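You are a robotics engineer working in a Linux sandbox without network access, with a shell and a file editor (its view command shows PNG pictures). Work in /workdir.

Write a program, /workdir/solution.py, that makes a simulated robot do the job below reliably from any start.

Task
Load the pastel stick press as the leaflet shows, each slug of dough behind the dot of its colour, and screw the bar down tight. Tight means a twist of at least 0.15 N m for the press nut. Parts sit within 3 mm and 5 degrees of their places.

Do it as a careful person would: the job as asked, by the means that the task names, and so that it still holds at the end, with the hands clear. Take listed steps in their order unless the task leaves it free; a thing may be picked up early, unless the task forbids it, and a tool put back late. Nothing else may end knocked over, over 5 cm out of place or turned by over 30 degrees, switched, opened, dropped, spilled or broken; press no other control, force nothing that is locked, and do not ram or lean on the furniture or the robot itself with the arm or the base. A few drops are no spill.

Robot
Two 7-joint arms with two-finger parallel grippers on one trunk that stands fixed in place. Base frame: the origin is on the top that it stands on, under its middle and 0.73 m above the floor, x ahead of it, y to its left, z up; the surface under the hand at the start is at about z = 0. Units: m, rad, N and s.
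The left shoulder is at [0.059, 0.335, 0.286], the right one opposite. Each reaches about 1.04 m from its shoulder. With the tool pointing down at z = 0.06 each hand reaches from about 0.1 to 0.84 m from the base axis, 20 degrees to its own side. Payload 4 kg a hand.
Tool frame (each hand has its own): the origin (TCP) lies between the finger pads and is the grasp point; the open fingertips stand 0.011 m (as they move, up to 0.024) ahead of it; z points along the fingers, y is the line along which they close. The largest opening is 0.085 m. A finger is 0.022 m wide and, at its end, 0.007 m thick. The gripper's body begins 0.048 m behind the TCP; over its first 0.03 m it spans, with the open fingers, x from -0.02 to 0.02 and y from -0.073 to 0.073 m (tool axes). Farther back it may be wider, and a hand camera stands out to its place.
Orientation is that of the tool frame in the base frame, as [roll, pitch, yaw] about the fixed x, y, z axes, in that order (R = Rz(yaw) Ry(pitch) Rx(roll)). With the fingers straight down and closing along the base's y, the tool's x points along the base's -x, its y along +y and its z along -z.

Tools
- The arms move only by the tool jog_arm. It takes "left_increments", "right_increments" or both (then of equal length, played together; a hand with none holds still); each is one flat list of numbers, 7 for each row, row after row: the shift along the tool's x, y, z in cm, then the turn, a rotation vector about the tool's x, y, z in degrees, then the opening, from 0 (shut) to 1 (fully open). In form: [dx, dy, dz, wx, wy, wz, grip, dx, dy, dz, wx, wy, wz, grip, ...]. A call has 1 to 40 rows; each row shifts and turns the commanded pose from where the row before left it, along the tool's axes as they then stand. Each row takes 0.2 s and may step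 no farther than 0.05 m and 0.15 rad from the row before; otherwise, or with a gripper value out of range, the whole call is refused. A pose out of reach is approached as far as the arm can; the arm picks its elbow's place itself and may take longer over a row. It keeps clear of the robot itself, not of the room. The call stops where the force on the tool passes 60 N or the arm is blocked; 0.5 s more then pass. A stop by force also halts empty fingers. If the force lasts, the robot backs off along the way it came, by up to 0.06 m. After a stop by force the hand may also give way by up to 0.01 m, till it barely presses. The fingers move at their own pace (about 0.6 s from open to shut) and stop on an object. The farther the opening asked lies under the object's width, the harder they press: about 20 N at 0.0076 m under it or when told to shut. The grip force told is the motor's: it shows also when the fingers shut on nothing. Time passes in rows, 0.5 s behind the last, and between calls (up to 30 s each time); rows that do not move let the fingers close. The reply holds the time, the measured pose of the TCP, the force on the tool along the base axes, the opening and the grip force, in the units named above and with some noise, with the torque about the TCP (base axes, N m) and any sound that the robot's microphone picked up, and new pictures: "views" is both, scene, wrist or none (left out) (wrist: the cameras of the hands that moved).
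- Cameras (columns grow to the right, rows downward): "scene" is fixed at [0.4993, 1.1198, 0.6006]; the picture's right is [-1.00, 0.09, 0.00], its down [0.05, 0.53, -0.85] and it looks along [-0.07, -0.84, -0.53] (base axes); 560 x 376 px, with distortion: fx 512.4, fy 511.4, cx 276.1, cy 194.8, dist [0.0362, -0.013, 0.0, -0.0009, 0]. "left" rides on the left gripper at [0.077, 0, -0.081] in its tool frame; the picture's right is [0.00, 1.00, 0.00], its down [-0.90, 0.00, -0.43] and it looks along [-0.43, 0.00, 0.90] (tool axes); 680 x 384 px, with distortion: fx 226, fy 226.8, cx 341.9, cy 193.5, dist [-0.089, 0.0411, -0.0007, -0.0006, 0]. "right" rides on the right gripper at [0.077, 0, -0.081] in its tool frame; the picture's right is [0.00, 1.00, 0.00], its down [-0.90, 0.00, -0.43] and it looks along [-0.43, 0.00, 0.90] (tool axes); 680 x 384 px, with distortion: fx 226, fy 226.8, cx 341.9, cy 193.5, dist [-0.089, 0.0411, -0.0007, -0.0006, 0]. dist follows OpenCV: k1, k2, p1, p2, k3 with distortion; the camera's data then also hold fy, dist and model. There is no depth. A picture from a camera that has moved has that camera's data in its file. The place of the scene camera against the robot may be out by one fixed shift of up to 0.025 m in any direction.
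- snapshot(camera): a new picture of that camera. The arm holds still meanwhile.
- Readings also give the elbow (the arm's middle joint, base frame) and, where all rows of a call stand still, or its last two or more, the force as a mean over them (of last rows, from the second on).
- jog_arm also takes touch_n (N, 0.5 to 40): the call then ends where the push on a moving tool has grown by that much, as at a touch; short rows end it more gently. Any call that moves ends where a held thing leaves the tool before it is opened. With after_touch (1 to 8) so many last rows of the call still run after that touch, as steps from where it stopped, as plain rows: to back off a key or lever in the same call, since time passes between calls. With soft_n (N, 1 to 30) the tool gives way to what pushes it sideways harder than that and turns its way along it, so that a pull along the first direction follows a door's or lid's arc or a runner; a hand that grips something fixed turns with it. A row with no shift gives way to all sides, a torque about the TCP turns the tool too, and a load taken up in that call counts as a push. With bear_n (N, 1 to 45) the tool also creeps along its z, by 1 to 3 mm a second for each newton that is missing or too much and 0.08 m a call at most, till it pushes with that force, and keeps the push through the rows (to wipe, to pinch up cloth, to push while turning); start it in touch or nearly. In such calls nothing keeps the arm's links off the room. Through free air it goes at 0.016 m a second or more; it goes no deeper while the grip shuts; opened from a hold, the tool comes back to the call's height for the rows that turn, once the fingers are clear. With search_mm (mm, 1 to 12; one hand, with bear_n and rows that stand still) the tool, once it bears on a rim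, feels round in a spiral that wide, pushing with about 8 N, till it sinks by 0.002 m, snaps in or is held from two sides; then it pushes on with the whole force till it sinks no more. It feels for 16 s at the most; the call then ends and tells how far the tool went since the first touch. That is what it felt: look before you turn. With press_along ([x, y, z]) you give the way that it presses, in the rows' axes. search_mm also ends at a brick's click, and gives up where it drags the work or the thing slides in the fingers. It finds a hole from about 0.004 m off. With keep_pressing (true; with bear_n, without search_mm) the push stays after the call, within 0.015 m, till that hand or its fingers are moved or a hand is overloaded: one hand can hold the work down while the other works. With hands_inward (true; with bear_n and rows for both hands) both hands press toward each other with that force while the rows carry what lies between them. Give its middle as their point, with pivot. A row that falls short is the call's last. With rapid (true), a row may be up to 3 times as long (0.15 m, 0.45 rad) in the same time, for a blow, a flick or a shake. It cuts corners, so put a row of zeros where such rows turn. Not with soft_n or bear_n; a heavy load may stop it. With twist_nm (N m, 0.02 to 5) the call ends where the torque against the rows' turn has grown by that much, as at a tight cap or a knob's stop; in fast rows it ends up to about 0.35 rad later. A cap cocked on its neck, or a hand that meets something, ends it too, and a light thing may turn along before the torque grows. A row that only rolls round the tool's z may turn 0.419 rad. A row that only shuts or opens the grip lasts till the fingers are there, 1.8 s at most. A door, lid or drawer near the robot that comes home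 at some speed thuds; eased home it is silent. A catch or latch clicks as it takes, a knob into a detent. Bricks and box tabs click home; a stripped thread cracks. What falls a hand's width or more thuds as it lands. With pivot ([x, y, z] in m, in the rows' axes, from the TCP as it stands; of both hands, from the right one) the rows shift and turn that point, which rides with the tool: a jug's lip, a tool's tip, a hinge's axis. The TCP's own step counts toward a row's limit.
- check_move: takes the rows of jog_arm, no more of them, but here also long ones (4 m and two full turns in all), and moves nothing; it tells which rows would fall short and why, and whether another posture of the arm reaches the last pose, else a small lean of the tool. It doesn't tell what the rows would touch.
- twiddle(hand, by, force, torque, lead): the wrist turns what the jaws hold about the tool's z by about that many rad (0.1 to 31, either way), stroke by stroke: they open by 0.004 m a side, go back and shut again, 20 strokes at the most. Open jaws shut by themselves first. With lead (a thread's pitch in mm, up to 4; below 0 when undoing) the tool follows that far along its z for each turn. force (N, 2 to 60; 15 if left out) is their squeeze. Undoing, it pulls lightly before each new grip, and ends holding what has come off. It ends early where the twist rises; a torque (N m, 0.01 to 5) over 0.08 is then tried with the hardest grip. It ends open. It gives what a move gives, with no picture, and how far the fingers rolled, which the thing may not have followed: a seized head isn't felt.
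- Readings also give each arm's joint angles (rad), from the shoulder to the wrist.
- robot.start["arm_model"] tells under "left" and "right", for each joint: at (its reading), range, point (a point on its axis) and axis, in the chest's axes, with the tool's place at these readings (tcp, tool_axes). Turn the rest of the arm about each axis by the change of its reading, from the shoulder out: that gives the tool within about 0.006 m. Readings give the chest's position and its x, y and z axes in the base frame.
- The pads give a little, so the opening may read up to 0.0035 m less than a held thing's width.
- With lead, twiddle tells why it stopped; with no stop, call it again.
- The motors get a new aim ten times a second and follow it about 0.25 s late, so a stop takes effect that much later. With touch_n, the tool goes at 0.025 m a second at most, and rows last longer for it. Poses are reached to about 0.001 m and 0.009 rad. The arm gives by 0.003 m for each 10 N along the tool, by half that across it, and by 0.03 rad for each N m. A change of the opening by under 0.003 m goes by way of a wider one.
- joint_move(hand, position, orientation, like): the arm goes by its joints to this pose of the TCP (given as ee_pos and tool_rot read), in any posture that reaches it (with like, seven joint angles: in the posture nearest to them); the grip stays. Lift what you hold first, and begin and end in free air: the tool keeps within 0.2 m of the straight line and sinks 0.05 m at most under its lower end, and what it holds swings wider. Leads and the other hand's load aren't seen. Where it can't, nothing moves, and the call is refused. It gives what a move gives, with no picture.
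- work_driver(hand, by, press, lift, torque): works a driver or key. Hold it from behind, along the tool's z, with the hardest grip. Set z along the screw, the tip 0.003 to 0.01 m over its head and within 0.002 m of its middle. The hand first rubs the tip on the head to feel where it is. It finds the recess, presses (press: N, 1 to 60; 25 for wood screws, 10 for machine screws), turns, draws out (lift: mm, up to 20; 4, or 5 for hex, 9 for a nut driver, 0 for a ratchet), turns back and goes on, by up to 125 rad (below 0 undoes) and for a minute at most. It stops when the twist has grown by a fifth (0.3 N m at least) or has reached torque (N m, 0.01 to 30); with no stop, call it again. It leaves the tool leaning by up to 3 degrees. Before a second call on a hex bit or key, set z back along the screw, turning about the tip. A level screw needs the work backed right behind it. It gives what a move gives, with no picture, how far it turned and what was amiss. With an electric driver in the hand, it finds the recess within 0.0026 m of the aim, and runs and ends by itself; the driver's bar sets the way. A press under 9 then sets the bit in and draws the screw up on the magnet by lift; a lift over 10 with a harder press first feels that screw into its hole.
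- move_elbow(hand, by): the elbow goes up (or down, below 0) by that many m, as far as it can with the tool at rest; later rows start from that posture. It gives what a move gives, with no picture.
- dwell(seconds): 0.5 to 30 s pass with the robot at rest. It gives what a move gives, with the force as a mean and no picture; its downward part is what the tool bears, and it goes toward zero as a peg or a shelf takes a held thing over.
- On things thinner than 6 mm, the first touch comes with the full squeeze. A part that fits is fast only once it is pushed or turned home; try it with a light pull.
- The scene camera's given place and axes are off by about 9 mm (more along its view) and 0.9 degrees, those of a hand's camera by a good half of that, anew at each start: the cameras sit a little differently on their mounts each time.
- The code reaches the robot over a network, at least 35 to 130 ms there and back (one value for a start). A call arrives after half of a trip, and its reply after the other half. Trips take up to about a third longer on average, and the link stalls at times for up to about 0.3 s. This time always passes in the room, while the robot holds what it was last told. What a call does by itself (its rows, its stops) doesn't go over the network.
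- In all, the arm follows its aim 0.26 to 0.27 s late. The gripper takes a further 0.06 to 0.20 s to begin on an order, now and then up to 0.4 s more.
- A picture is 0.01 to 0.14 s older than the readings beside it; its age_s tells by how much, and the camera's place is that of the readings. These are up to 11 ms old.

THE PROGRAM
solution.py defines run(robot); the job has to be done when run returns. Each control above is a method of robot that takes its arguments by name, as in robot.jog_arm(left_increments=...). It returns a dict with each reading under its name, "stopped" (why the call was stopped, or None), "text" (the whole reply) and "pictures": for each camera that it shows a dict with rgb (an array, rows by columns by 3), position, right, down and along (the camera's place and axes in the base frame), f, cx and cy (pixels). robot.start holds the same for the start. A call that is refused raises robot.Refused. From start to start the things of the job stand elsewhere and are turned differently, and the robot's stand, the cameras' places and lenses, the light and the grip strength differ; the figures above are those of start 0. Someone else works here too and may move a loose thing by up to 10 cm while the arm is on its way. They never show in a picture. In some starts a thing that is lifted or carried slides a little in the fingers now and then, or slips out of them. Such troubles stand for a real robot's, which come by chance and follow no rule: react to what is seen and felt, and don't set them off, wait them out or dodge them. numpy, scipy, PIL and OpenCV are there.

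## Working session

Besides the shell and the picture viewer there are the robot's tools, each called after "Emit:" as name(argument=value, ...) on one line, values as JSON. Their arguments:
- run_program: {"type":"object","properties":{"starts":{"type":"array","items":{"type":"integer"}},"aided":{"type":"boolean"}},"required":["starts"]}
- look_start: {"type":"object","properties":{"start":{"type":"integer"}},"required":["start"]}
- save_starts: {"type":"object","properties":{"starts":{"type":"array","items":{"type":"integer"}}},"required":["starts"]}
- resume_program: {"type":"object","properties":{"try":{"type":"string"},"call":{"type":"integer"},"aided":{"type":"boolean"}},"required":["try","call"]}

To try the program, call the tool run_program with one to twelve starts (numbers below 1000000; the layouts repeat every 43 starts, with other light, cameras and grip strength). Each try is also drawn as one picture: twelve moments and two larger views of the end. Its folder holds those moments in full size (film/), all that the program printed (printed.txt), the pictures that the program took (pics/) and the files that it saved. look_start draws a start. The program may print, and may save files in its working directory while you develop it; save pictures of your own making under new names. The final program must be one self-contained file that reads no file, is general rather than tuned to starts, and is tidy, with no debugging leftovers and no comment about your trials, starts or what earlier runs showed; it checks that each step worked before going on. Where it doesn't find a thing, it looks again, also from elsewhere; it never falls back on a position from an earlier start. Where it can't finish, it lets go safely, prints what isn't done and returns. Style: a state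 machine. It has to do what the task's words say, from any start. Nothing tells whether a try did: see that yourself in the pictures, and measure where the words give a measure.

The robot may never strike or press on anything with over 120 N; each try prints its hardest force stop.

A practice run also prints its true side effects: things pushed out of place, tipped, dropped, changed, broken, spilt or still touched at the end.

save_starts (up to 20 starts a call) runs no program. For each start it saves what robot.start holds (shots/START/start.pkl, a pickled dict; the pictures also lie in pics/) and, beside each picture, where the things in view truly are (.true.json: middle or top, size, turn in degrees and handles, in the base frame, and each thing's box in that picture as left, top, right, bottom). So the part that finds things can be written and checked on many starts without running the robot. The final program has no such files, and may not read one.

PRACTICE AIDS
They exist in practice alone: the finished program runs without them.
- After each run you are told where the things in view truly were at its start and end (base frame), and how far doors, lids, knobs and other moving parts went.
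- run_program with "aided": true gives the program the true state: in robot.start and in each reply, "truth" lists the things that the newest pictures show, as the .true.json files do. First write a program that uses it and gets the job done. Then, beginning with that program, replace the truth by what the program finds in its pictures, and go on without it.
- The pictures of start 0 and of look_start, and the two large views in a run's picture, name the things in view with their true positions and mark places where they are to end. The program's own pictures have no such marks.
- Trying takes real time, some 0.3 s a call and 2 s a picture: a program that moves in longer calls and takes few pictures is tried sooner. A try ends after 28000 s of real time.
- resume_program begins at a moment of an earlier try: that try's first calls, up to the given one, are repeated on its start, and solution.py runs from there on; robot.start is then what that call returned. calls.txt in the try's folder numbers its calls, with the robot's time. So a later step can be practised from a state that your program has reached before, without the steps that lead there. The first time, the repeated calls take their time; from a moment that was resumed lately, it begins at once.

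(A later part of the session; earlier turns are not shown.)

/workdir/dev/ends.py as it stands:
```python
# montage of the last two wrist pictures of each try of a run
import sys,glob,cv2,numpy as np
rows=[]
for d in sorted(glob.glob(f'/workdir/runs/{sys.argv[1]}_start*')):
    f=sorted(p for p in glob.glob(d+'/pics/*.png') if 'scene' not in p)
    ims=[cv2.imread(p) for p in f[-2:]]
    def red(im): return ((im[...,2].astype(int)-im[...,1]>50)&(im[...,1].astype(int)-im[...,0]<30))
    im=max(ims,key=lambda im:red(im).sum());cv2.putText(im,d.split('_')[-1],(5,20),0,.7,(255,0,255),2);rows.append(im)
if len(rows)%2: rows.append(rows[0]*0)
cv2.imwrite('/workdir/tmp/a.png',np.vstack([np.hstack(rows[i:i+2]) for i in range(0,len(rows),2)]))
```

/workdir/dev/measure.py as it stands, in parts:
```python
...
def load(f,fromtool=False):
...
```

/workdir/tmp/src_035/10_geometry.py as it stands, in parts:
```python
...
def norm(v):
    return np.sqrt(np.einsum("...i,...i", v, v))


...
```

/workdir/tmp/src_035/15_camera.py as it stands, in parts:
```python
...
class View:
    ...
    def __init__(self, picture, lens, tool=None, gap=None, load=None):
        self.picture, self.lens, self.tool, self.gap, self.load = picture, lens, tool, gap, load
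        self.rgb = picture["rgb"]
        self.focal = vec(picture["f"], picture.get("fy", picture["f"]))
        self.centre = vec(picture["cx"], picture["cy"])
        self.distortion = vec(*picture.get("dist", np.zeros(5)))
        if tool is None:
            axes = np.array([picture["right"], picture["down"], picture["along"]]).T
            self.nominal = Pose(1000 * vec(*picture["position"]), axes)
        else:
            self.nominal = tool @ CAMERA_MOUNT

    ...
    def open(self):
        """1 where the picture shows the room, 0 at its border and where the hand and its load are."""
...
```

View /workdir/tmp/a.png

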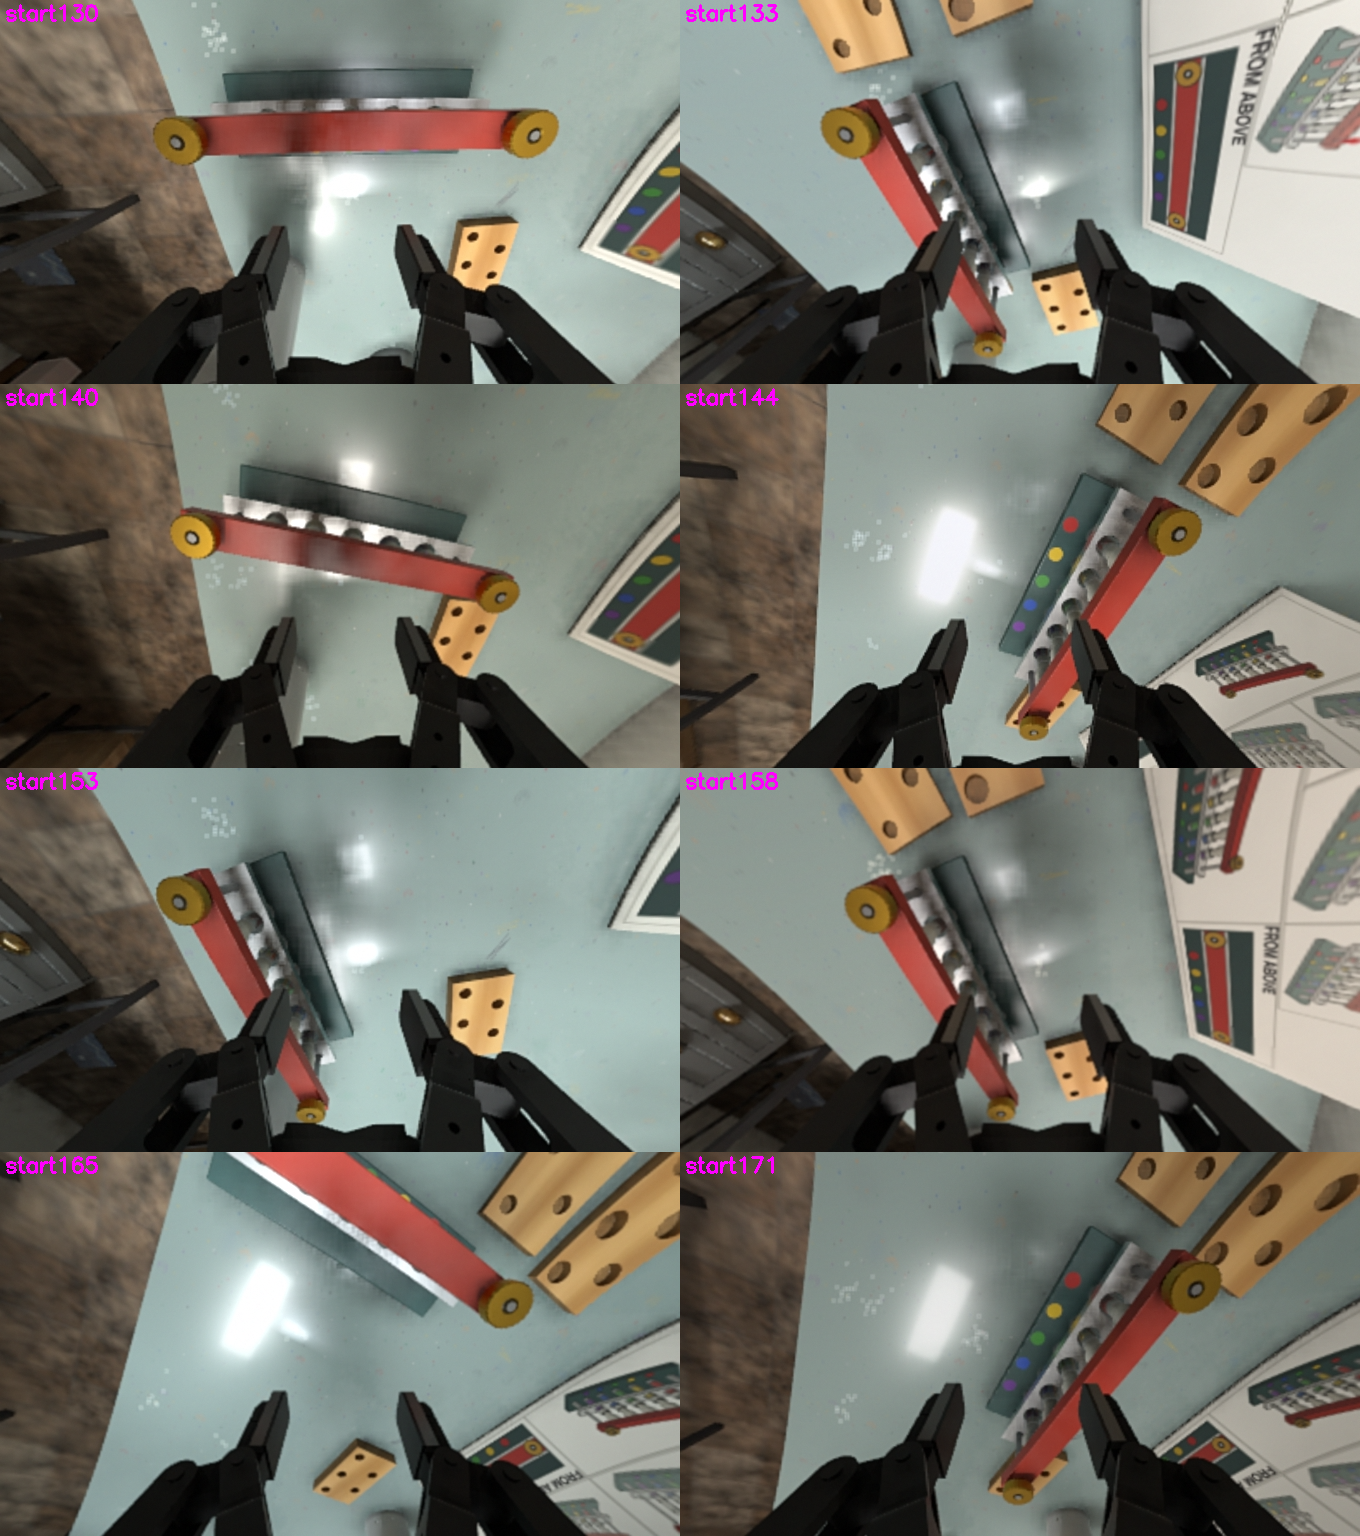

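```bash
cd /workdir && python3 - <<'E'
import cv2,glob,numpy as np,json
out=[]
for d,b in (('036_start150',(428,442,-135)),('036_start170',(319,425,-47)),('037_start153',(278,442,-128)),('037_start158',(463,477,-135)),('037_start165',(644,-356,47))):
    c=np.array([b[0],b[1],50])/1000;y=np.radians(b[2]);front=np.array([np.sin(y),-np.cos(y),0])
    fs=sorted(p for p in glob.glob(f'runs/{d}/pics/*.png') if 'scene' not in p);best=[]
    for f in fs[int(len(fs)*.6):]:
        j=json.load(open(f[:-3]+'json'));v=c-j['position'];l=np.array([j['right'],j['down'],j['along']])@v
        u=l[:2]/l[2]*226+(340,192)
        if l[2]>0 and 90<u[0]<590 and 50<u[1]<230: best.append((-v@front/np.linalg.norm(v),f,u))
    _,f,u=max(best,key=lambda t:t[0]);im=cv2.copyMakeBorder(cv2.imread(f),150,150,150,150,0);x,y=u.astype(int)+150
    im=cv2.resize(im[y-90:y+90,x-130:x+130],None,fx=1.8,fy=1.8,interpolation=cv2.INTER_CUBIC);cv2.putText(im,d[4:]+' '+f[-13:],(5,20),0,.6,(255,0,255),2);out.append(im)
im=cv2.imread(sorted(glob.glob('runs/037_start165/film/*'))[-1]);h,w=im.shape[:2]
out.append(cv2.resize(im[h//5:h*4//5,w//10:w*7//10],out[0].shape[1::-1]))
cv2.imwrite('tmp/a.png',np.vstack([np.hstack(out[:3]),np.hstack(out[3:])]))
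E
```

```text
(no output)
```

View /workdir/tmp/a.png

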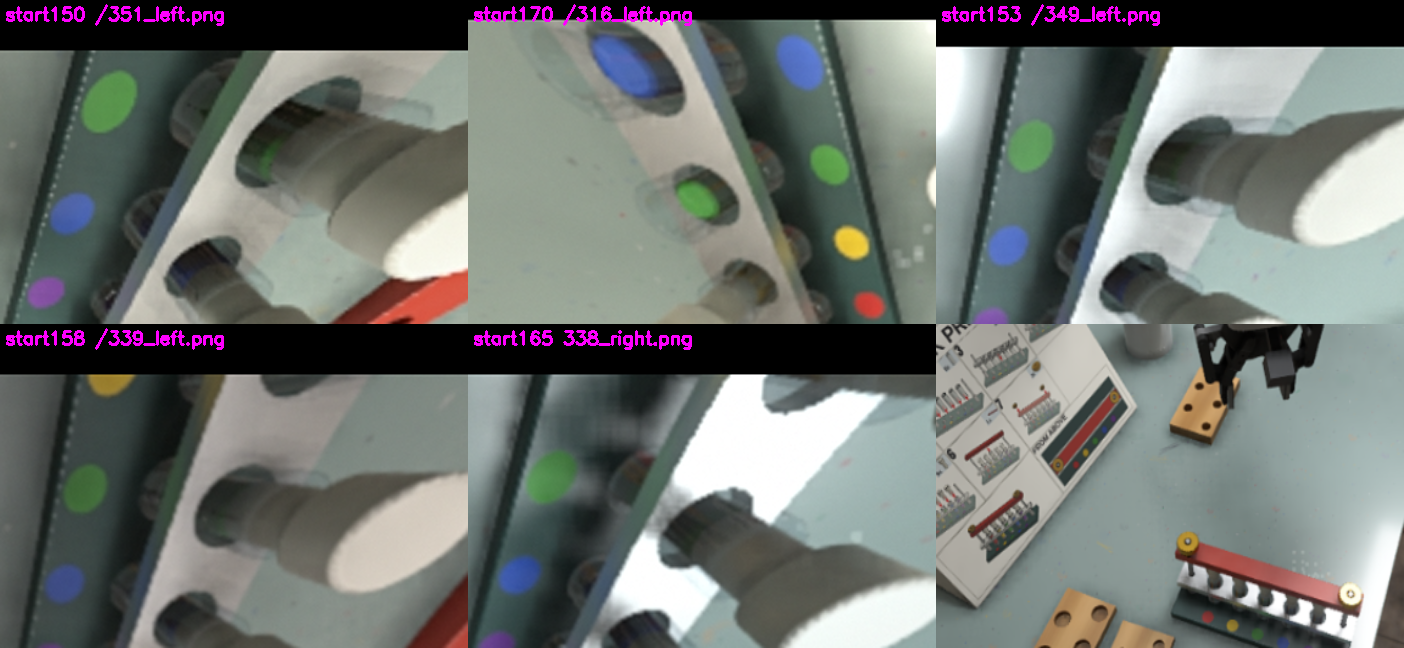

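```bash
cd /workdir && cat > dev/slugs.py <<'E'
# slugs.py run:x,y,yaw ... -> the picture that best shows all five slug tops and dots
import cv2,glob,numpy as np,json,sys
out=[]
for a in sys.argv[1:]:
    d,b=a.split(':');b=[float(x) for x in b.split(',')];y=np.radians(b[2]);ax=np.array([np.cos(y),np.sin(y),0]);front=np.array([np.sin(y),-np.cos(y),0])
    pts=np.array([[b[0],b[1],z]+k*38*ax+o*front for z,o in((62,0),(16,33)) for k in range(-2,3)])/1000
    fs=sorted(p for p in glob.glob(f'/workdir/runs/{d}/pics/*.png') if 'scene' not in p);best=[]
    for f in fs[int(len(fs)*.35):int(len(fs)*.8)]:
        j=json.load(open(f[:-3]+'json'));l=(pts-j['position'])@np.array([j['right'],j['down'],j['along']]).T
        n=l[:,:2]/l[:,2:];r=(n**2).sum(1,keepdims=True);u=n*(1+j['dist'][0]*r+j['dist'][1]*r*r)*j['f']+(j['cx'],j['cy'])
        if (l[:,2]>0).all() and (u>5).all() and (u<(675,379)).all():
            s=cv2.cvtColor(cv2.imread(f),cv2.COLOR_BGR2HSV)[u[:,1].astype(int),u[:,0].astype(int),1]
            best.append((np.minimum(s,110).astype(int)@([3]*5+[1]*5),f,u.mean(0)))
    _,f,u=max(best,key=lambda t:t[0]);im=cv2.copyMakeBorder(cv2.imread(f),200,200,200,200,0);x,y=u.astype(int)+200
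    im=im[y-150:y+150,x-170:x+170].copy();cv2.putText(im,d[4:],(5,20),0,.6,(255,0,255),2);out.append(im)
cv2.imwrite('/workdir/tmp/a.png',np.hstack(out))
E
python3 dev/slugs.py 036_start150:428,442,-135 036_start170:319,425,-47 037_start153:278,442,-128 037_start158:463,477,-135
```

```text
(no output)
```

View /workdir/tmp/a.png

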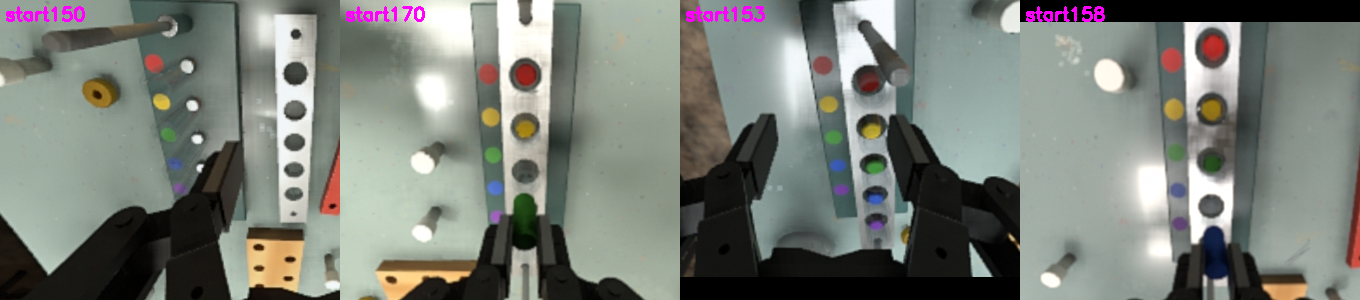

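Emit:
run_program(starts=[175,177,184,188,194,198,203,209])

```text
start 175: the program ran to its end; ended at 1349 s after 466 calls; force stops 0; side effects: none; picture: runs/038_start175/film.png
truly, at the start (base frame, m): press base middle [0.564, -0.452, 0.067], turned 141.0 degrees; mould tube middle [0.835, -0.455, 0.03], turned -15.0 degrees; pastel dough slug middle [0.721, -0.665, 0.024], turned 140.0 degrees; rammer middle [0.662, -0.336, 0.022], turned 154.0 degrees; mould tube middle [0.768, -0.391, 0.03], turned 72.0 degrees; pastel dough slug middle [0.691, -0.579, 0.024], turned 140.0 degrees; rammer middle [0.55, -0.303, 0.022], turned -17.0 degrees; mould tube middle [0.753, -0.446, 0.03], turned 88.0 degrees; pastel dough slug middle [0.731, -0.613, 0.024], turned 140.0 degrees; rammer middle [0.318, -0.188, 0.022], turned -20.0 degrees; mould tube middle [0.502, -0.847, 0.03], turned 60.0 degrees; pastel dough slug middle [0.77, -0.647, 0.024], turned 140.0 degrees; rammer middle [0.672, -0.24, 0.022], turned -51.0 degrees; mould tube middle [0.576, -0.733, 0.03], turned 174.0 degrees; pastel dough slug middle [0.681, -0.631, 0.024], turned 140.0 degrees; rammer middle [0.163, -0.386, 0.022], turned -133.0 degrees
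truly, at the end (base frame, m): press base middle [0.564, -0.452, 0.067], turned 141.0 degrees; mould tube middle [0.505, -0.405, 0.046], turned 170.0 degrees; pastel dough slug middle [0.624, -0.5, 0.042], turned 114.0 degrees; rammer middle [0.624, -0.499, 0.084], turned 160.0 degrees; mould tube middle [0.564, -0.452, 0.046], turned 75.0 degrees; pastel dough slug middle [0.595, -0.476, 0.042], turned 123.0 degrees; rammer middle [0.594, -0.476, 0.084], turned -11.0 degrees; mould tube middle [0.535, -0.428, 0.046], turned 107.0 degrees; pastel dough slug middle [0.565, -0.452, 0.042], turned 114.0 degrees; rammer middle [0.535, -0.429, 0.084], turned -13.0 degrees; mould tube middle [0.624, -0.5, 0.046], turned 171.0 degrees; pastel dough slug middle [0.535, -0.428, 0.042], turned 145.0 degrees; rammer middle [0.564, -0.452, 0.084], turned -45.0 degrees; mould tube middle [0.594, -0.476, 0.046], turned 179.0 degrees; pastel dough slug middle [0.505, -0.404, 0.042], turned 123.0 degrees; rammer middle [0.504, -0.405, 0.084], turned -141.0 degrees
The press is loaded and both nuts are tight.

start 177: the program ran to its end; ended at 1471 s after 514 calls; force stops 0; side effects: none; picture: runs/038_start177/film.png
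truly, at the start (base frame, m): press base middle [0.693, -0.429, 0.067], turned -141.0 degrees; mould tube middle [0.597, -0.791, 0.03], turned -18.0 degrees; pastel dough slug middle [0.714, -0.666, 0.024], turned 132.0 degrees; rammer middle [0.205, -0.369, 0.022], turned -49.0 degrees; mould tube middle [0.532, -0.405, 0.03], turned 120.0 degrees; pastel dough slug middle [0.696, -0.578, 0.024], turned 132.0 degrees; rammer middle [0.283, -0.186, 0.022], turned 30.0 degrees; mould tube middle [0.553, -0.757, 0.03], turned 129.0 degrees; pastel dough slug middle [0.73, -0.616, 0.024], turned 132.0 degrees; rammer middle [0.215, -0.264, 0.022], turned 66.0 degrees; mould tube middle [0.602, -0.698, 0.034], turned 135.0 degrees; pastel dough slug middle [0.765, -0.655, 0.024], turned 132.0 degrees; rammer middle [0.582, -0.261, 0.022], turned -38.0 degrees; mould tube middle [0.776, -0.491, 0.03], turned -90.0 degrees; pastel dough slug middle [0.679, -0.628, 0.024], turned 132.0 degrees; rammer middle [0.239, -0.524, 0.022], turned 60.0 degrees
truly, at the end (base frame, m): press base middle [0.693, -0.428, 0.067], turned -141.0 degrees; mould tube middle [0.634, -0.476, 0.046], turned -60.0 degrees; pastel dough slug middle [0.752, -0.38, 0.042], turned -178.0 degrees; rammer middle [0.634, -0.477, 0.084], turned 5.0 degrees; mould tube middle [0.723, -0.405, 0.046], turned 108.0 degrees; pastel dough slug middle [0.723, -0.404, 0.042], turned 119.0 degrees; rammer middle [0.722, -0.405, 0.084], turned 24.0 degrees; mould tube middle [0.663, -0.452, 0.046], turned 152.0 degrees; pastel dough slug middle [0.693, -0.428, 0.042], turned 152.0 degrees; rammer middle [0.663, -0.452, 0.084], turned -105.0 degrees; mould tube middle [0.693, -0.428, 0.046], turned 130.0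 degrees; pastel dough slug middle [0.663, -0.453, 0.042], turned -179.0 degrees; rammer middle [0.752, -0.38, 0.084], turned -13.0 degrees; mould tube middle [0.752, -0.38, 0.046], turned -78.0 degrees; pastel dough slug middle [0.635, -0.477, 0.042], turned 119.0 degrees; rammer middle [0.693, -0.428, 0.084], turned 144.0 degrees
The press is loaded and both nuts are tight.

start 184: the program ran to its end; ended at 1525 s after 520 calls; force stops 0; side effects: none; picture: runs/038_start184/film.png
truly, at the start (base frame, m): press base middle [0.47, 0.403, 0.067], turned -137.0 degrees; mould tube middle [0.721, 0.548, 0.034], turned -135.0 degrees; pastel dough slug middle [0.637, 0.584, 0.024], turned -133.0 degrees; rammer middle [0.348, 0.414, 0.022], turned 57.0 degrees; mould tube middle [0.782, 0.402, 0.03], turned -93.0 degrees; pastel dough slug middle [0.55, 0.558, 0.024], turned -133.0 degrees; rammer middle [0.407, 0.458, 0.022], turned -169.0 degrees; mould tube middle [0.744, 0.581, 0.03], turned -144.0 degrees; pastel dough slug middle [0.585, 0.596, 0.024], turned -133.0 degrees; rammer middle [0.266, 0.455, 0.022], turned 126.0 degrees; mould tube middle [0.398, 0.524, 0.03], turned -145.0 degrees; pastel dough slug middle [0.621, 0.634, 0.024], turned -133.0 degrees; rammer middle [0.212, 0.159, 0.022], turned -86.0 degrees; mould tube middle [0.857, 0.392, 0.03], turned 149.0 degrees; pastel dough slug middle [0.601, 0.546, 0.024], turned -133.0 degrees; rammer middle [0.3, 0.057, 0.022], turned -87.0 degrees
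truly, at the end (base frame, m): press base middle [0.47, 0.403, 0.067], turned -137.0 degrees; mould tube middle [0.498, 0.429, 0.046], turned -114.0 degrees; pastel dough slug middle [0.526, 0.455, 0.042], turned -125.0 degrees; rammer middle [0.525, 0.455, 0.084], turned 55.0 degrees; mould tube middle [0.442, 0.378, 0.046], turned -125.0 degrees; pastel dough slug middle [0.498, 0.429, 0.042], turned -132.0 degrees; rammer middle [0.498, 0.429, 0.084], turned -171.0 degrees; mould tube middle [0.47, 0.403, 0.046], turned -146.0 degrees; rammer middle [0.442, 0.378, 0.084], turned 140.0 degrees; mould tube middle [0.526, 0.455, 0.046], turned 96.0 degrees; rammer middle [0.414, 0.351, 0.084], turned -28.0 degrees; rammer middle [0.47, 0.403, 0.084], turned -90.0 degrees; yoke plate middle [0.47, 0.403, 0.051], turned -137.0 degrees; pressure bar middle [0.47, 0.402, 0.113], turned -137.0 degrees; press nut middle [0.552, 0.479, 0.127], turned 55.0 degrees; press nut middle [0.388, 0.327, 0.127], turned -59.0 degrees
The press is loaded and both nuts are tight.

start 188: the program ran to its end; ended at 1374 s after 473 calls; force stops 0; side effects: none; picture: runs/038_start188/film.png
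truly, at the start (base frame, m): press base middle [0.488, -0.228, 0.067], turned 40.0 degrees; mould tube middle [0.59, -0.344, 0.03], turned -14.0 degrees; pastel dough slug middle [0.58, -0.52, 0.024], turned 135.0 degrees; rammer middle [0.449, -0.137, 0.022], turned 110.0 degrees; mould tube middle [0.498, -0.655, 0.03], turned 174.0 degrees; pastel dough slug middle [0.557, -0.433, 0.024], turned 135.0 degrees; rammer middle [0.273, -0.496, 0.022], turned -84.0 degrees; mould tube middle [0.421, -0.604, 0.03], turned 43.0 degrees; pastel dough slug middle [0.594, -0.469, 0.024], turned 135.0 degrees; rammer middle [0.057, -0.1, 0.022], turned 105.0 degrees; mould tube middle [0.442, -0.645, 0.03], turned 24.0 degrees; pastel dough slug middle [0.631, -0.506, 0.024], turned 135.0 degrees; rammer middle [0.154, 0.009, 0.022], turned -32.0 degrees; mould tube middle [0.546, -0.324, 0.03], turned 60.0 degrees; pastel dough slug middle [0.543, -0.483, 0.024], turned 135.0 degrees; rammer middle [0.217, -0.119, 0.022], turned 74.0 degrees
truly, at the end (base frame, m): press base middle [0.488, -0.228, 0.067], turned 40.0 degrees; mould tube middle [0.459, -0.252, 0.046], turned 14.0 degrees; pastel dough slug middle [0.429, -0.278, 0.042], turned 130.0 degrees; rammer middle [0.429, -0.277, 0.084], turned 105.0 degrees; mould tube middle [0.429, -0.277, 0.046], turned -12.0 degrees; pastel dough slug middle [0.458, -0.252, 0.042], turned 129.0 degrees; rammer middle [0.488, -0.229, 0.084], turned -89.0 degrees; mould tube middle [0.517, -0.203, 0.046], turned -8.0 degrees; pastel dough slug middle [0.487, -0.228, 0.042], turned 130.0 degrees; rammer middle [0.545, -0.179, 0.084], turned 131.0 degrees; mould tube middle [0.546, -0.179, 0.046], turned 19.0 degrees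; pastel dough slug middle [0.517, -0.204, 0.042], turned 129.0 degrees; rammer middle [0.459, -0.252, 0.084], turned -37.0 degrees; mould tube middle [0.488, -0.228, 0.046], turned 58.0 degrees; pastel dough slug middle [0.546, -0.179, 0.042], turned 130.0 degrees; rammer middle [0.517, -0.203, 0.084], turned 69.0 degrees
The press is loaded and both nuts are tight.

start 194: the program ran to its end; ended at 1453 s after 496 calls; force stops 0; side effects: none; picture: runs/038_start194/film.png
truly, at the start (base frame, m): press base middle [0.43, 0.473, 0.067], turned 96.0 degrees; mould tube middle [0.795, 0.478, 0.03], turned 76.0 degrees; pastel dough slug middle [0.66, 0.568, 0.024], turned -133.0 degrees; rammer middle [0.458, 0.196, 0.022], turned 36.0 degrees; mould tube middle [0.466, 0.711, 0.03], turned 136.0 degrees; pastel dough slug middle [0.573, 0.543, 0.024], turned -133.0 degrees; rammer middle [0.24, 0.295, 0.022], turned -112.0 degrees; mould tube middle [0.712, 0.402, 0.03], turned -39.0 degrees; pastel dough slug middle [0.608, 0.581, 0.024], turned -133.0 degrees; rammer middle [0.29, 0.245, 0.022], turned 111.0 degrees; mould tube middle [0.756, 0.417, 0.03], turned -58.0 degrees; pastel dough slug middle [0.644, 0.618, 0.024], turned -133.0 degrees; rammer middle [0.435, 0.133, 0.022], turned 177.0 degrees; mould tube middle [0.551, 0.719, 0.03], turned -169.0 degrees; pastel dough slug middle [0.624, 0.53, 0.024], turned -133.0 degrees; rammer middle [0.361, 0.319, 0.022], turned -64.0 degrees
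truly, at the end (base frame, m): press base middle [0.43, 0.473, 0.067], turned 96.0 degrees; mould tube middle [0.422, 0.549, 0.046], turned 141.0 degrees; pastel dough slug middle [0.438, 0.398, 0.042], turned -133.0 degrees; rammer middle [0.43, 0.473, 0.084], turned 43.0 degrees; mould tube middle [0.438, 0.398, 0.046], turned 69.0 degrees; pastel dough slug middle [0.433, 0.435, 0.042], turned -131.0 degrees; rammer middle [0.422, 0.548, 0.084], turned -15.0 degrees; mould tube middle [0.43, 0.474, 0.046], turned -4.0 degrees; pastel dough slug middle [0.429, 0.474, 0.042], turned -133.0 degrees; rammer middle [0.426, 0.511, 0.084], turned 117.0 degrees; mould tube middle [0.426, 0.511, 0.046], turned -36.0 degrees; pastel dough slug middle [0.425, 0.512, 0.042], turned -134.0 degrees; rammer middle [0.434, 0.436, 0.084], turned -177.0 degrees; mould tube middle [0.434, 0.436, 0.046], turned -161.0 degrees; pastel dough slug middle [0.422, 0.55, 0.042], turned -134.0 degrees; rammer middle [0.437, 0.398, 0.084], turned -58.0 degrees
The press is loaded and both nuts are tight.

start 198: the program ran to its end; ended at 1604 s after 542 calls; force stops 0; side effects: none; picture: runs/038_start198/film.png
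truly, at the start (base frame, m): press base middle [0.608, -0.338, 0.067], turned -125.0 degrees; mould tube middle [0.462, -0.656, 0.03], turned 39.0 degrees; pastel dough slug middle [0.688, -0.62, 0.024], turned 130.0 degrees; rammer middle [0.444, -0.318, 0.022], turned -112.0 degrees; mould tube middle [0.716, -0.386, 0.03], turned 108.0 degrees; pastel dough slug middle [0.673, -0.531, 0.024], turned 130.0 degrees; rammer middle [0.271, -0.429, 0.022], turned 58.0 degrees; mould tube middle [0.553, -0.716, 0.03], turned -132.0 degrees; pastel dough slug middle [0.706, -0.571, 0.024], turned 130.0 degrees; rammer middle [0.494, -0.26, 0.022], turned -104.0 degrees; mould tube middle [0.5, -0.839, 0.03], turned 103.0 degrees; pastel dough slug middle [0.74, -0.611, 0.024], turned 130.0 degrees; rammer middle [0.307, -0.25, 0.022], turned 90.0 degrees; mould tube middle [0.727, -0.49, 0.03], turned 175.0 degrees; pastel dough slug middle [0.654, -0.58, 0.024], turned 130.0 degrees; rammer middle [0.39, -0.302, 0.022], turned -162.0 degrees
truly, at the end (base frame, m): press base middle [0.607, -0.338, 0.067], turned -125.0 degrees; mould tube middle [0.607, -0.338, 0.046], turned 34.0 degrees; pastel dough slug middle [0.65, -0.276, 0.042], turned 142.0 degrees; rammer middle [0.628, -0.307, 0.084], turned -102.0 degrees; mould tube middle [0.65, -0.275, 0.046], turned 40.0 degrees; pastel dough slug middle [0.629, -0.307, 0.042], turned 144.0 degrees; rammer middle [0.565, -0.4, 0.084], turned 113.0 degrees; mould tube middle [0.629, -0.307, 0.046], turned -137.0 degrees; pastel dough slug middle [0.608, -0.338, 0.042], turned 130.0 degrees; rammer middle [0.65, -0.275, 0.084], turned -109.0 degrees; mould tube middle [0.586, -0.369, 0.046], turned 99.0 degrees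; pastel dough slug middle [0.585, -0.369, 0.042], turned 152.0 degrees; rammer middle [0.586, -0.369, 0.084], turned 86.0 degrees; mould tube middle [0.564, -0.4, 0.046], turned 170.0 degrees; pastel dough slug middle [0.564, -0.401, 0.042], turned 142.0 degrees; rammer middle [0.607, -0.338, 0.084], turned -167.0 degrees
insert: the nut has left the fingers
The press is loaded and both nuts are tight.

start 203: the program ran to its end; ended at 1378 s after 484 calls; force stops 0; side effects: none; picture: runs/038_start203/film.png
truly, at the start (base frame, m): press base middle [0.256, 0.537, 0.067], turned -39.0 degrees; mould tube middle [0.697, 0.497, 0.03], turned -77.0 degrees; pastel dough slug middle [0.557, 0.66, 0.024], turned -121.0 degrees; rammer middle [0.396, 0.238, 0.022], turned 54.0 degrees; mould tube middle [0.725, 0.454, 0.03], turned -137.0 degrees; pastel dough slug middle [0.478, 0.616, 0.024], turned -121.0 degrees; rammer middle [0.195, 0.174, 0.022], turned 69.0 degrees; mould tube middle [0.36, 0.682, 0.03], turned 150.0 degrees; pastel dough slug middle [0.504, 0.661, 0.024], turned -121.0 degrees; rammer middle [0.215, 0.405, 0.022], turned -176.0 degrees; mould tube middle [0.424, 0.454, 0.03], turned 70.0 degrees; pastel dough slug middle [0.531, 0.706, 0.024], turned -121.0 degrees; rammer middle [0.128, 0.254, 0.022], turned 19.0 degrees; mould tube middle [0.437, 0.573, 0.03], turned 116.0 degrees; pastel dough slug middle [0.531, 0.615, 0.024], turned -121.0 degrees; rammer middle [0.362, 0.183, 0.022], turned 135.0 degrees
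truly, at the end (base frame, m): press base middle [0.256, 0.537, 0.067], turned -39.0 degrees; mould tube middle [0.285, 0.513, 0.046], turned -69.0 degrees; pastel dough slug middle [0.197, 0.584, 0.042], turned -109.0 degrees; rammer middle [0.197, 0.585, 0.084], turned 74.0 degrees; mould tube middle [0.315, 0.49, 0.046], turned -130.0 degrees; pastel dough slug middle [0.226, 0.562, 0.042], turned -112.0 degrees; rammer middle [0.256, 0.537, 0.084], turned 91.0 degrees; mould tube middle [0.197, 0.585, 0.046], turned 112.0 degrees; pastel dough slug middle [0.256, 0.537, 0.042], turned -110.0 degrees; rammer middle [0.285, 0.513, 0.084], turned 154.0 degrees; mould tube middle [0.256, 0.537, 0.046], turned 74.0 degrees; pastel dough slug middle [0.286, 0.513, 0.042], turned -114.0 degrees; rammer middle [0.314, 0.49, 0.084], turned 25.0 degrees; mould tube middle [0.226, 0.561, 0.046], turned 121.0 degrees; pastel dough slug middle [0.314, 0.49, 0.042], turned -107.0 degrees; rammer middle [0.226, 0.561, 0.084], turned 171.0 degrees
The press is loaded and both nuts are tight.

start 209: the program ran to its end; ended at 1470 s after 494 calls; force stops 0; side effects: none; picture: runs/038_start209/film.png
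truly, at the start (base frame, m): press base middle [0.407, 0.339, 0.067], turned -136.0 degrees; mould tube middle [0.642, 0.336, 0.03], turned -26.0 degrees; pastel dough slug middle [0.586, 0.521, 0.024], turned -136.0 degrees; rammer middle [0.364, 0.456, 0.022], turned 22.0 degrees; mould tube middle [0.483, 0.591, 0.03], turned -108.0 degrees; pastel dough slug middle [0.498, 0.499, 0.024], turned -136.0 degrees; rammer middle [0.254, 0.418, 0.022], turned 171.0 degrees; mould tube middle [0.347, 0.563, 0.03], turned 38.0 degrees; pastel dough slug middle [0.535, 0.536, 0.024], turned -136.0 degrees; rammer middle [0.218, 0.196, 0.022], turned -150.0 degrees; mould tube middle [0.758, 0.373, 0.03], turned -27.0 degrees; pastel dough slug middle [0.572, 0.572, 0.024], turned -136.0 degrees; rammer middle [0.419, 0.04, 0.022], turned 95.0 degrees; mould tube middle [0.576, 0.404, 0.034], turned -135.0 degrees; pastel dough slug middle [0.549, 0.485, 0.024], turned -136.0 degrees; rammer middle [0.161, 0.052, 0.022], turned -25.0 degrees
truly, at the end (base frame, m): press base middle [0.407, 0.339, 0.067], turned -136.0 degrees; mould tube middle [0.434, 0.366, 0.046], turned -24.0 degrees; pastel dough slug middle [0.462, 0.392, 0.042], turned -143.0 degrees; rammer middle [0.462, 0.392, 0.084], turned 21.0 degrees; pastel dough slug middle [0.433, 0.366, 0.042], turned -140.0 degrees; rammer middle [0.379, 0.313, 0.084], turned -175.0 degrees; mould tube middle [0.462, 0.392, 0.046], turned -54.0 degrees; rammer middle [0.352, 0.286, 0.084], turned -76.0 degrees; rammer middle [0.433, 0.365, 0.084], turned 94.0 degrees; rammer middle [0.407, 0.339, 0.084], turned -27.0 degrees; yoke plate middle [0.407, 0.34, 0.051], turned -136.0 degrees; pressure bar middle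 [0.407, 0.339, 0.113], turned -136.0 degrees; press nut middle [0.487, 0.417, 0.127], turned -127.0 degrees; press nut middle [0.326, 0.262, 0.127], turned -158.0 degrees; dough holder middle [0.551, 0.519, 0.006], turned -136.0 degrees; tube holder middle [0.629, 0.424, 0.007], turned -135.0 degrees
The press is loaded and both nuts are tight.
```

```bash
cd /workdir; md5sum solution.py; python3 dev/slugs.py 038_start184:470,403,-137 038_start209:407,339,-136; cp tmp/a.png tmp/b.png; python3 dev/ends.py 038; python3 - <<'E'
import cv2,numpy as np
a=cv2.imread('/workdir/tmp/a.png');b=cv2.imread('/workdir/tmp/b.png');a=cv2.resize(a,None,fx=.65,fy=.65,interpolation=cv2.INTER_AREA)
cv2.imwrite('/workdir/tmp/a.png',np.vstack([a,cv2.copyMakeBorder(b,0,0,0,a.shape[1]-b.shape[1],0)]))
E
for d in runs/03[678]_start*; do cmp -s $d/solution.py solution.py || echo differs $d; grep -Hv "loaded and both" $d/printed.txt; done
```

```text
2c73e0763bab4a6632d6aa96a3d148bb  solution.py
runs/036_start131/printed.txt:pick: the fingers did not get the nut
runs/036_start136/printed.txt:insert: the guide plate has left the fingers
runs/036_start136/printed.txt:pick: the guide plate has left the fingers
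runs/036_start148/printed.txt:insert: the guide plate has left the fingers
runs/036_start148/printed.txt:insert: the nut has left the fingers
runs/036_start148/printed.txt:locate: the nut needs another approach
runs/036_start164/printed.txt:insert: the tube has left the fingers
runs/036_start164/printed.txt:insert: the rammer has left the fingers
runs/037_start133/printed.txt:pick: the fingers did not get the bar
runs/038_start198/printed.txt:insert: the nut has left the fingers
```

View /workdir/tmp/a.png

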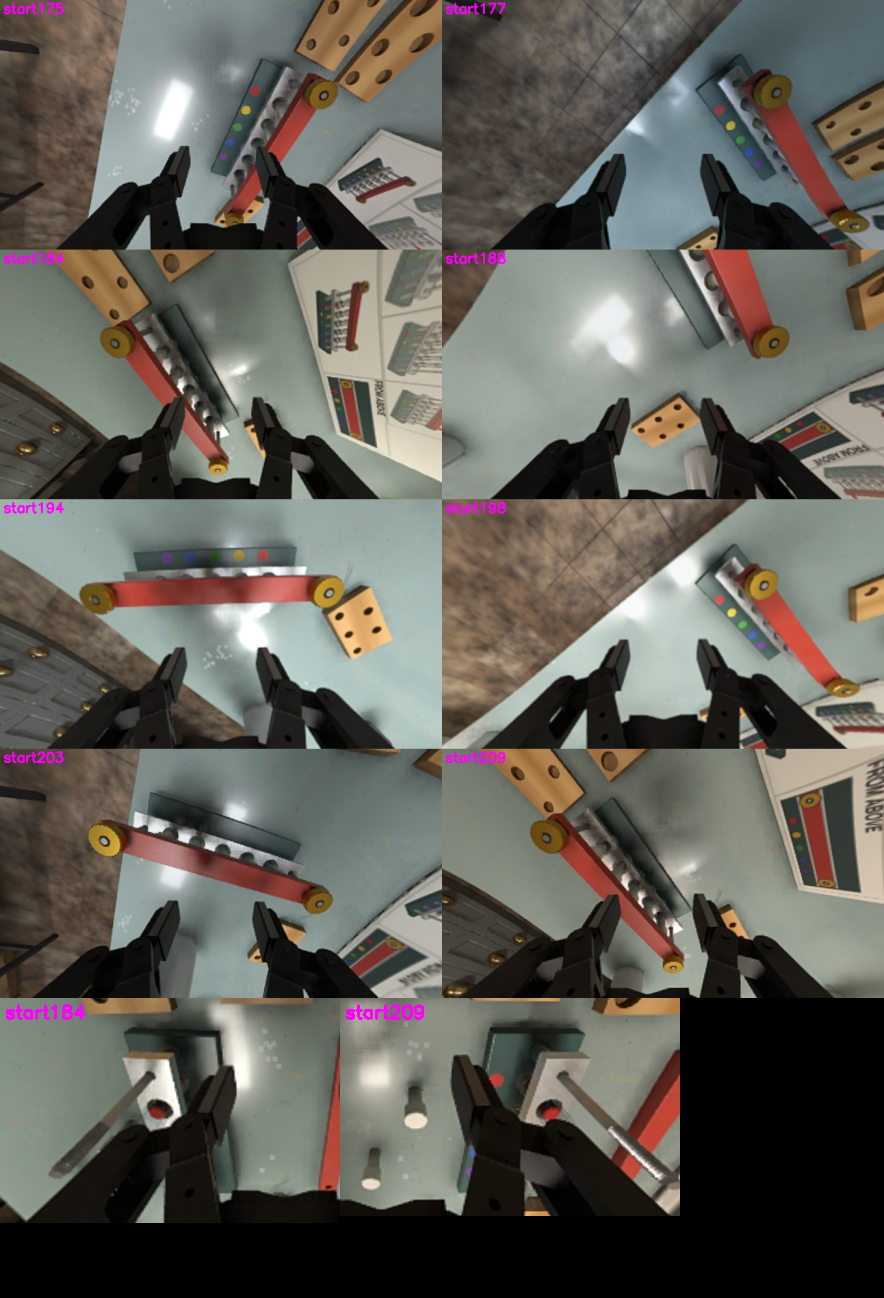

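```bash
cd /workdir && sed -i 's|s=cv2.cvtColor(cv2.imread(f),cv2.COLOR_BGR2HSV)\[u\[:,1\].astype(int),u\[:,0\].astype(int),1\]|s=np.ptp(cv2.imread(f)[u[:,1].astype(int),u[:,0].astype(int)],axis=1)|; s|np.minimum(s,110)|np.minimum(s,60)|' dev/slugs.py && python3 dev/slugs.py 038_start184:470,403,-137 038_start209:407,339,-136 037_start158:463,477,-135 && python3 - <<'E'
import cv2,numpy as np,glob
a=cv2.imread('/workdir/tmp/a.png');b=cv2.imread(sorted(glob.glob('/workdir/runs/038_start188/film/*'))[-1]);b=cv2.resize(b,(b.shape[1]*300//b.shape[0],300),interpolation=cv2.INTER_AREA)
cv2.imwrite('/workdir/tmp/a.png',np.hstack([a,b]))
E
```

```text
(no output)
```

View /workdir/tmp/a.png

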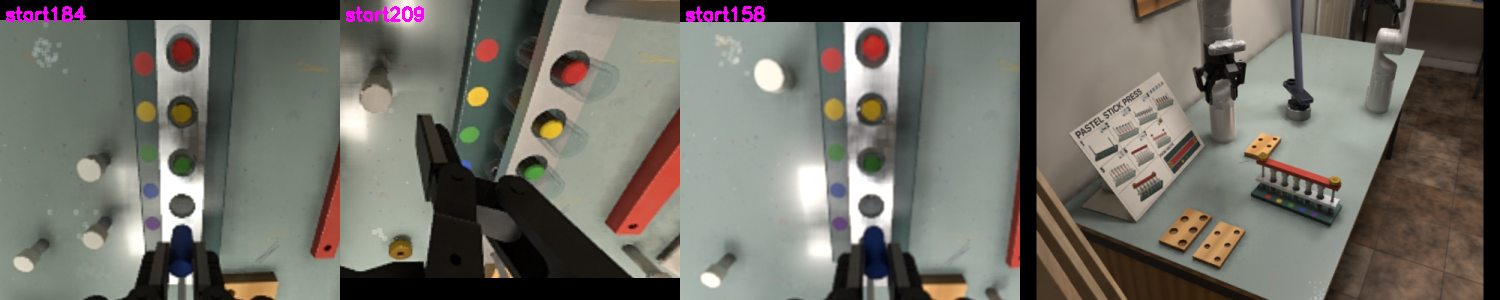

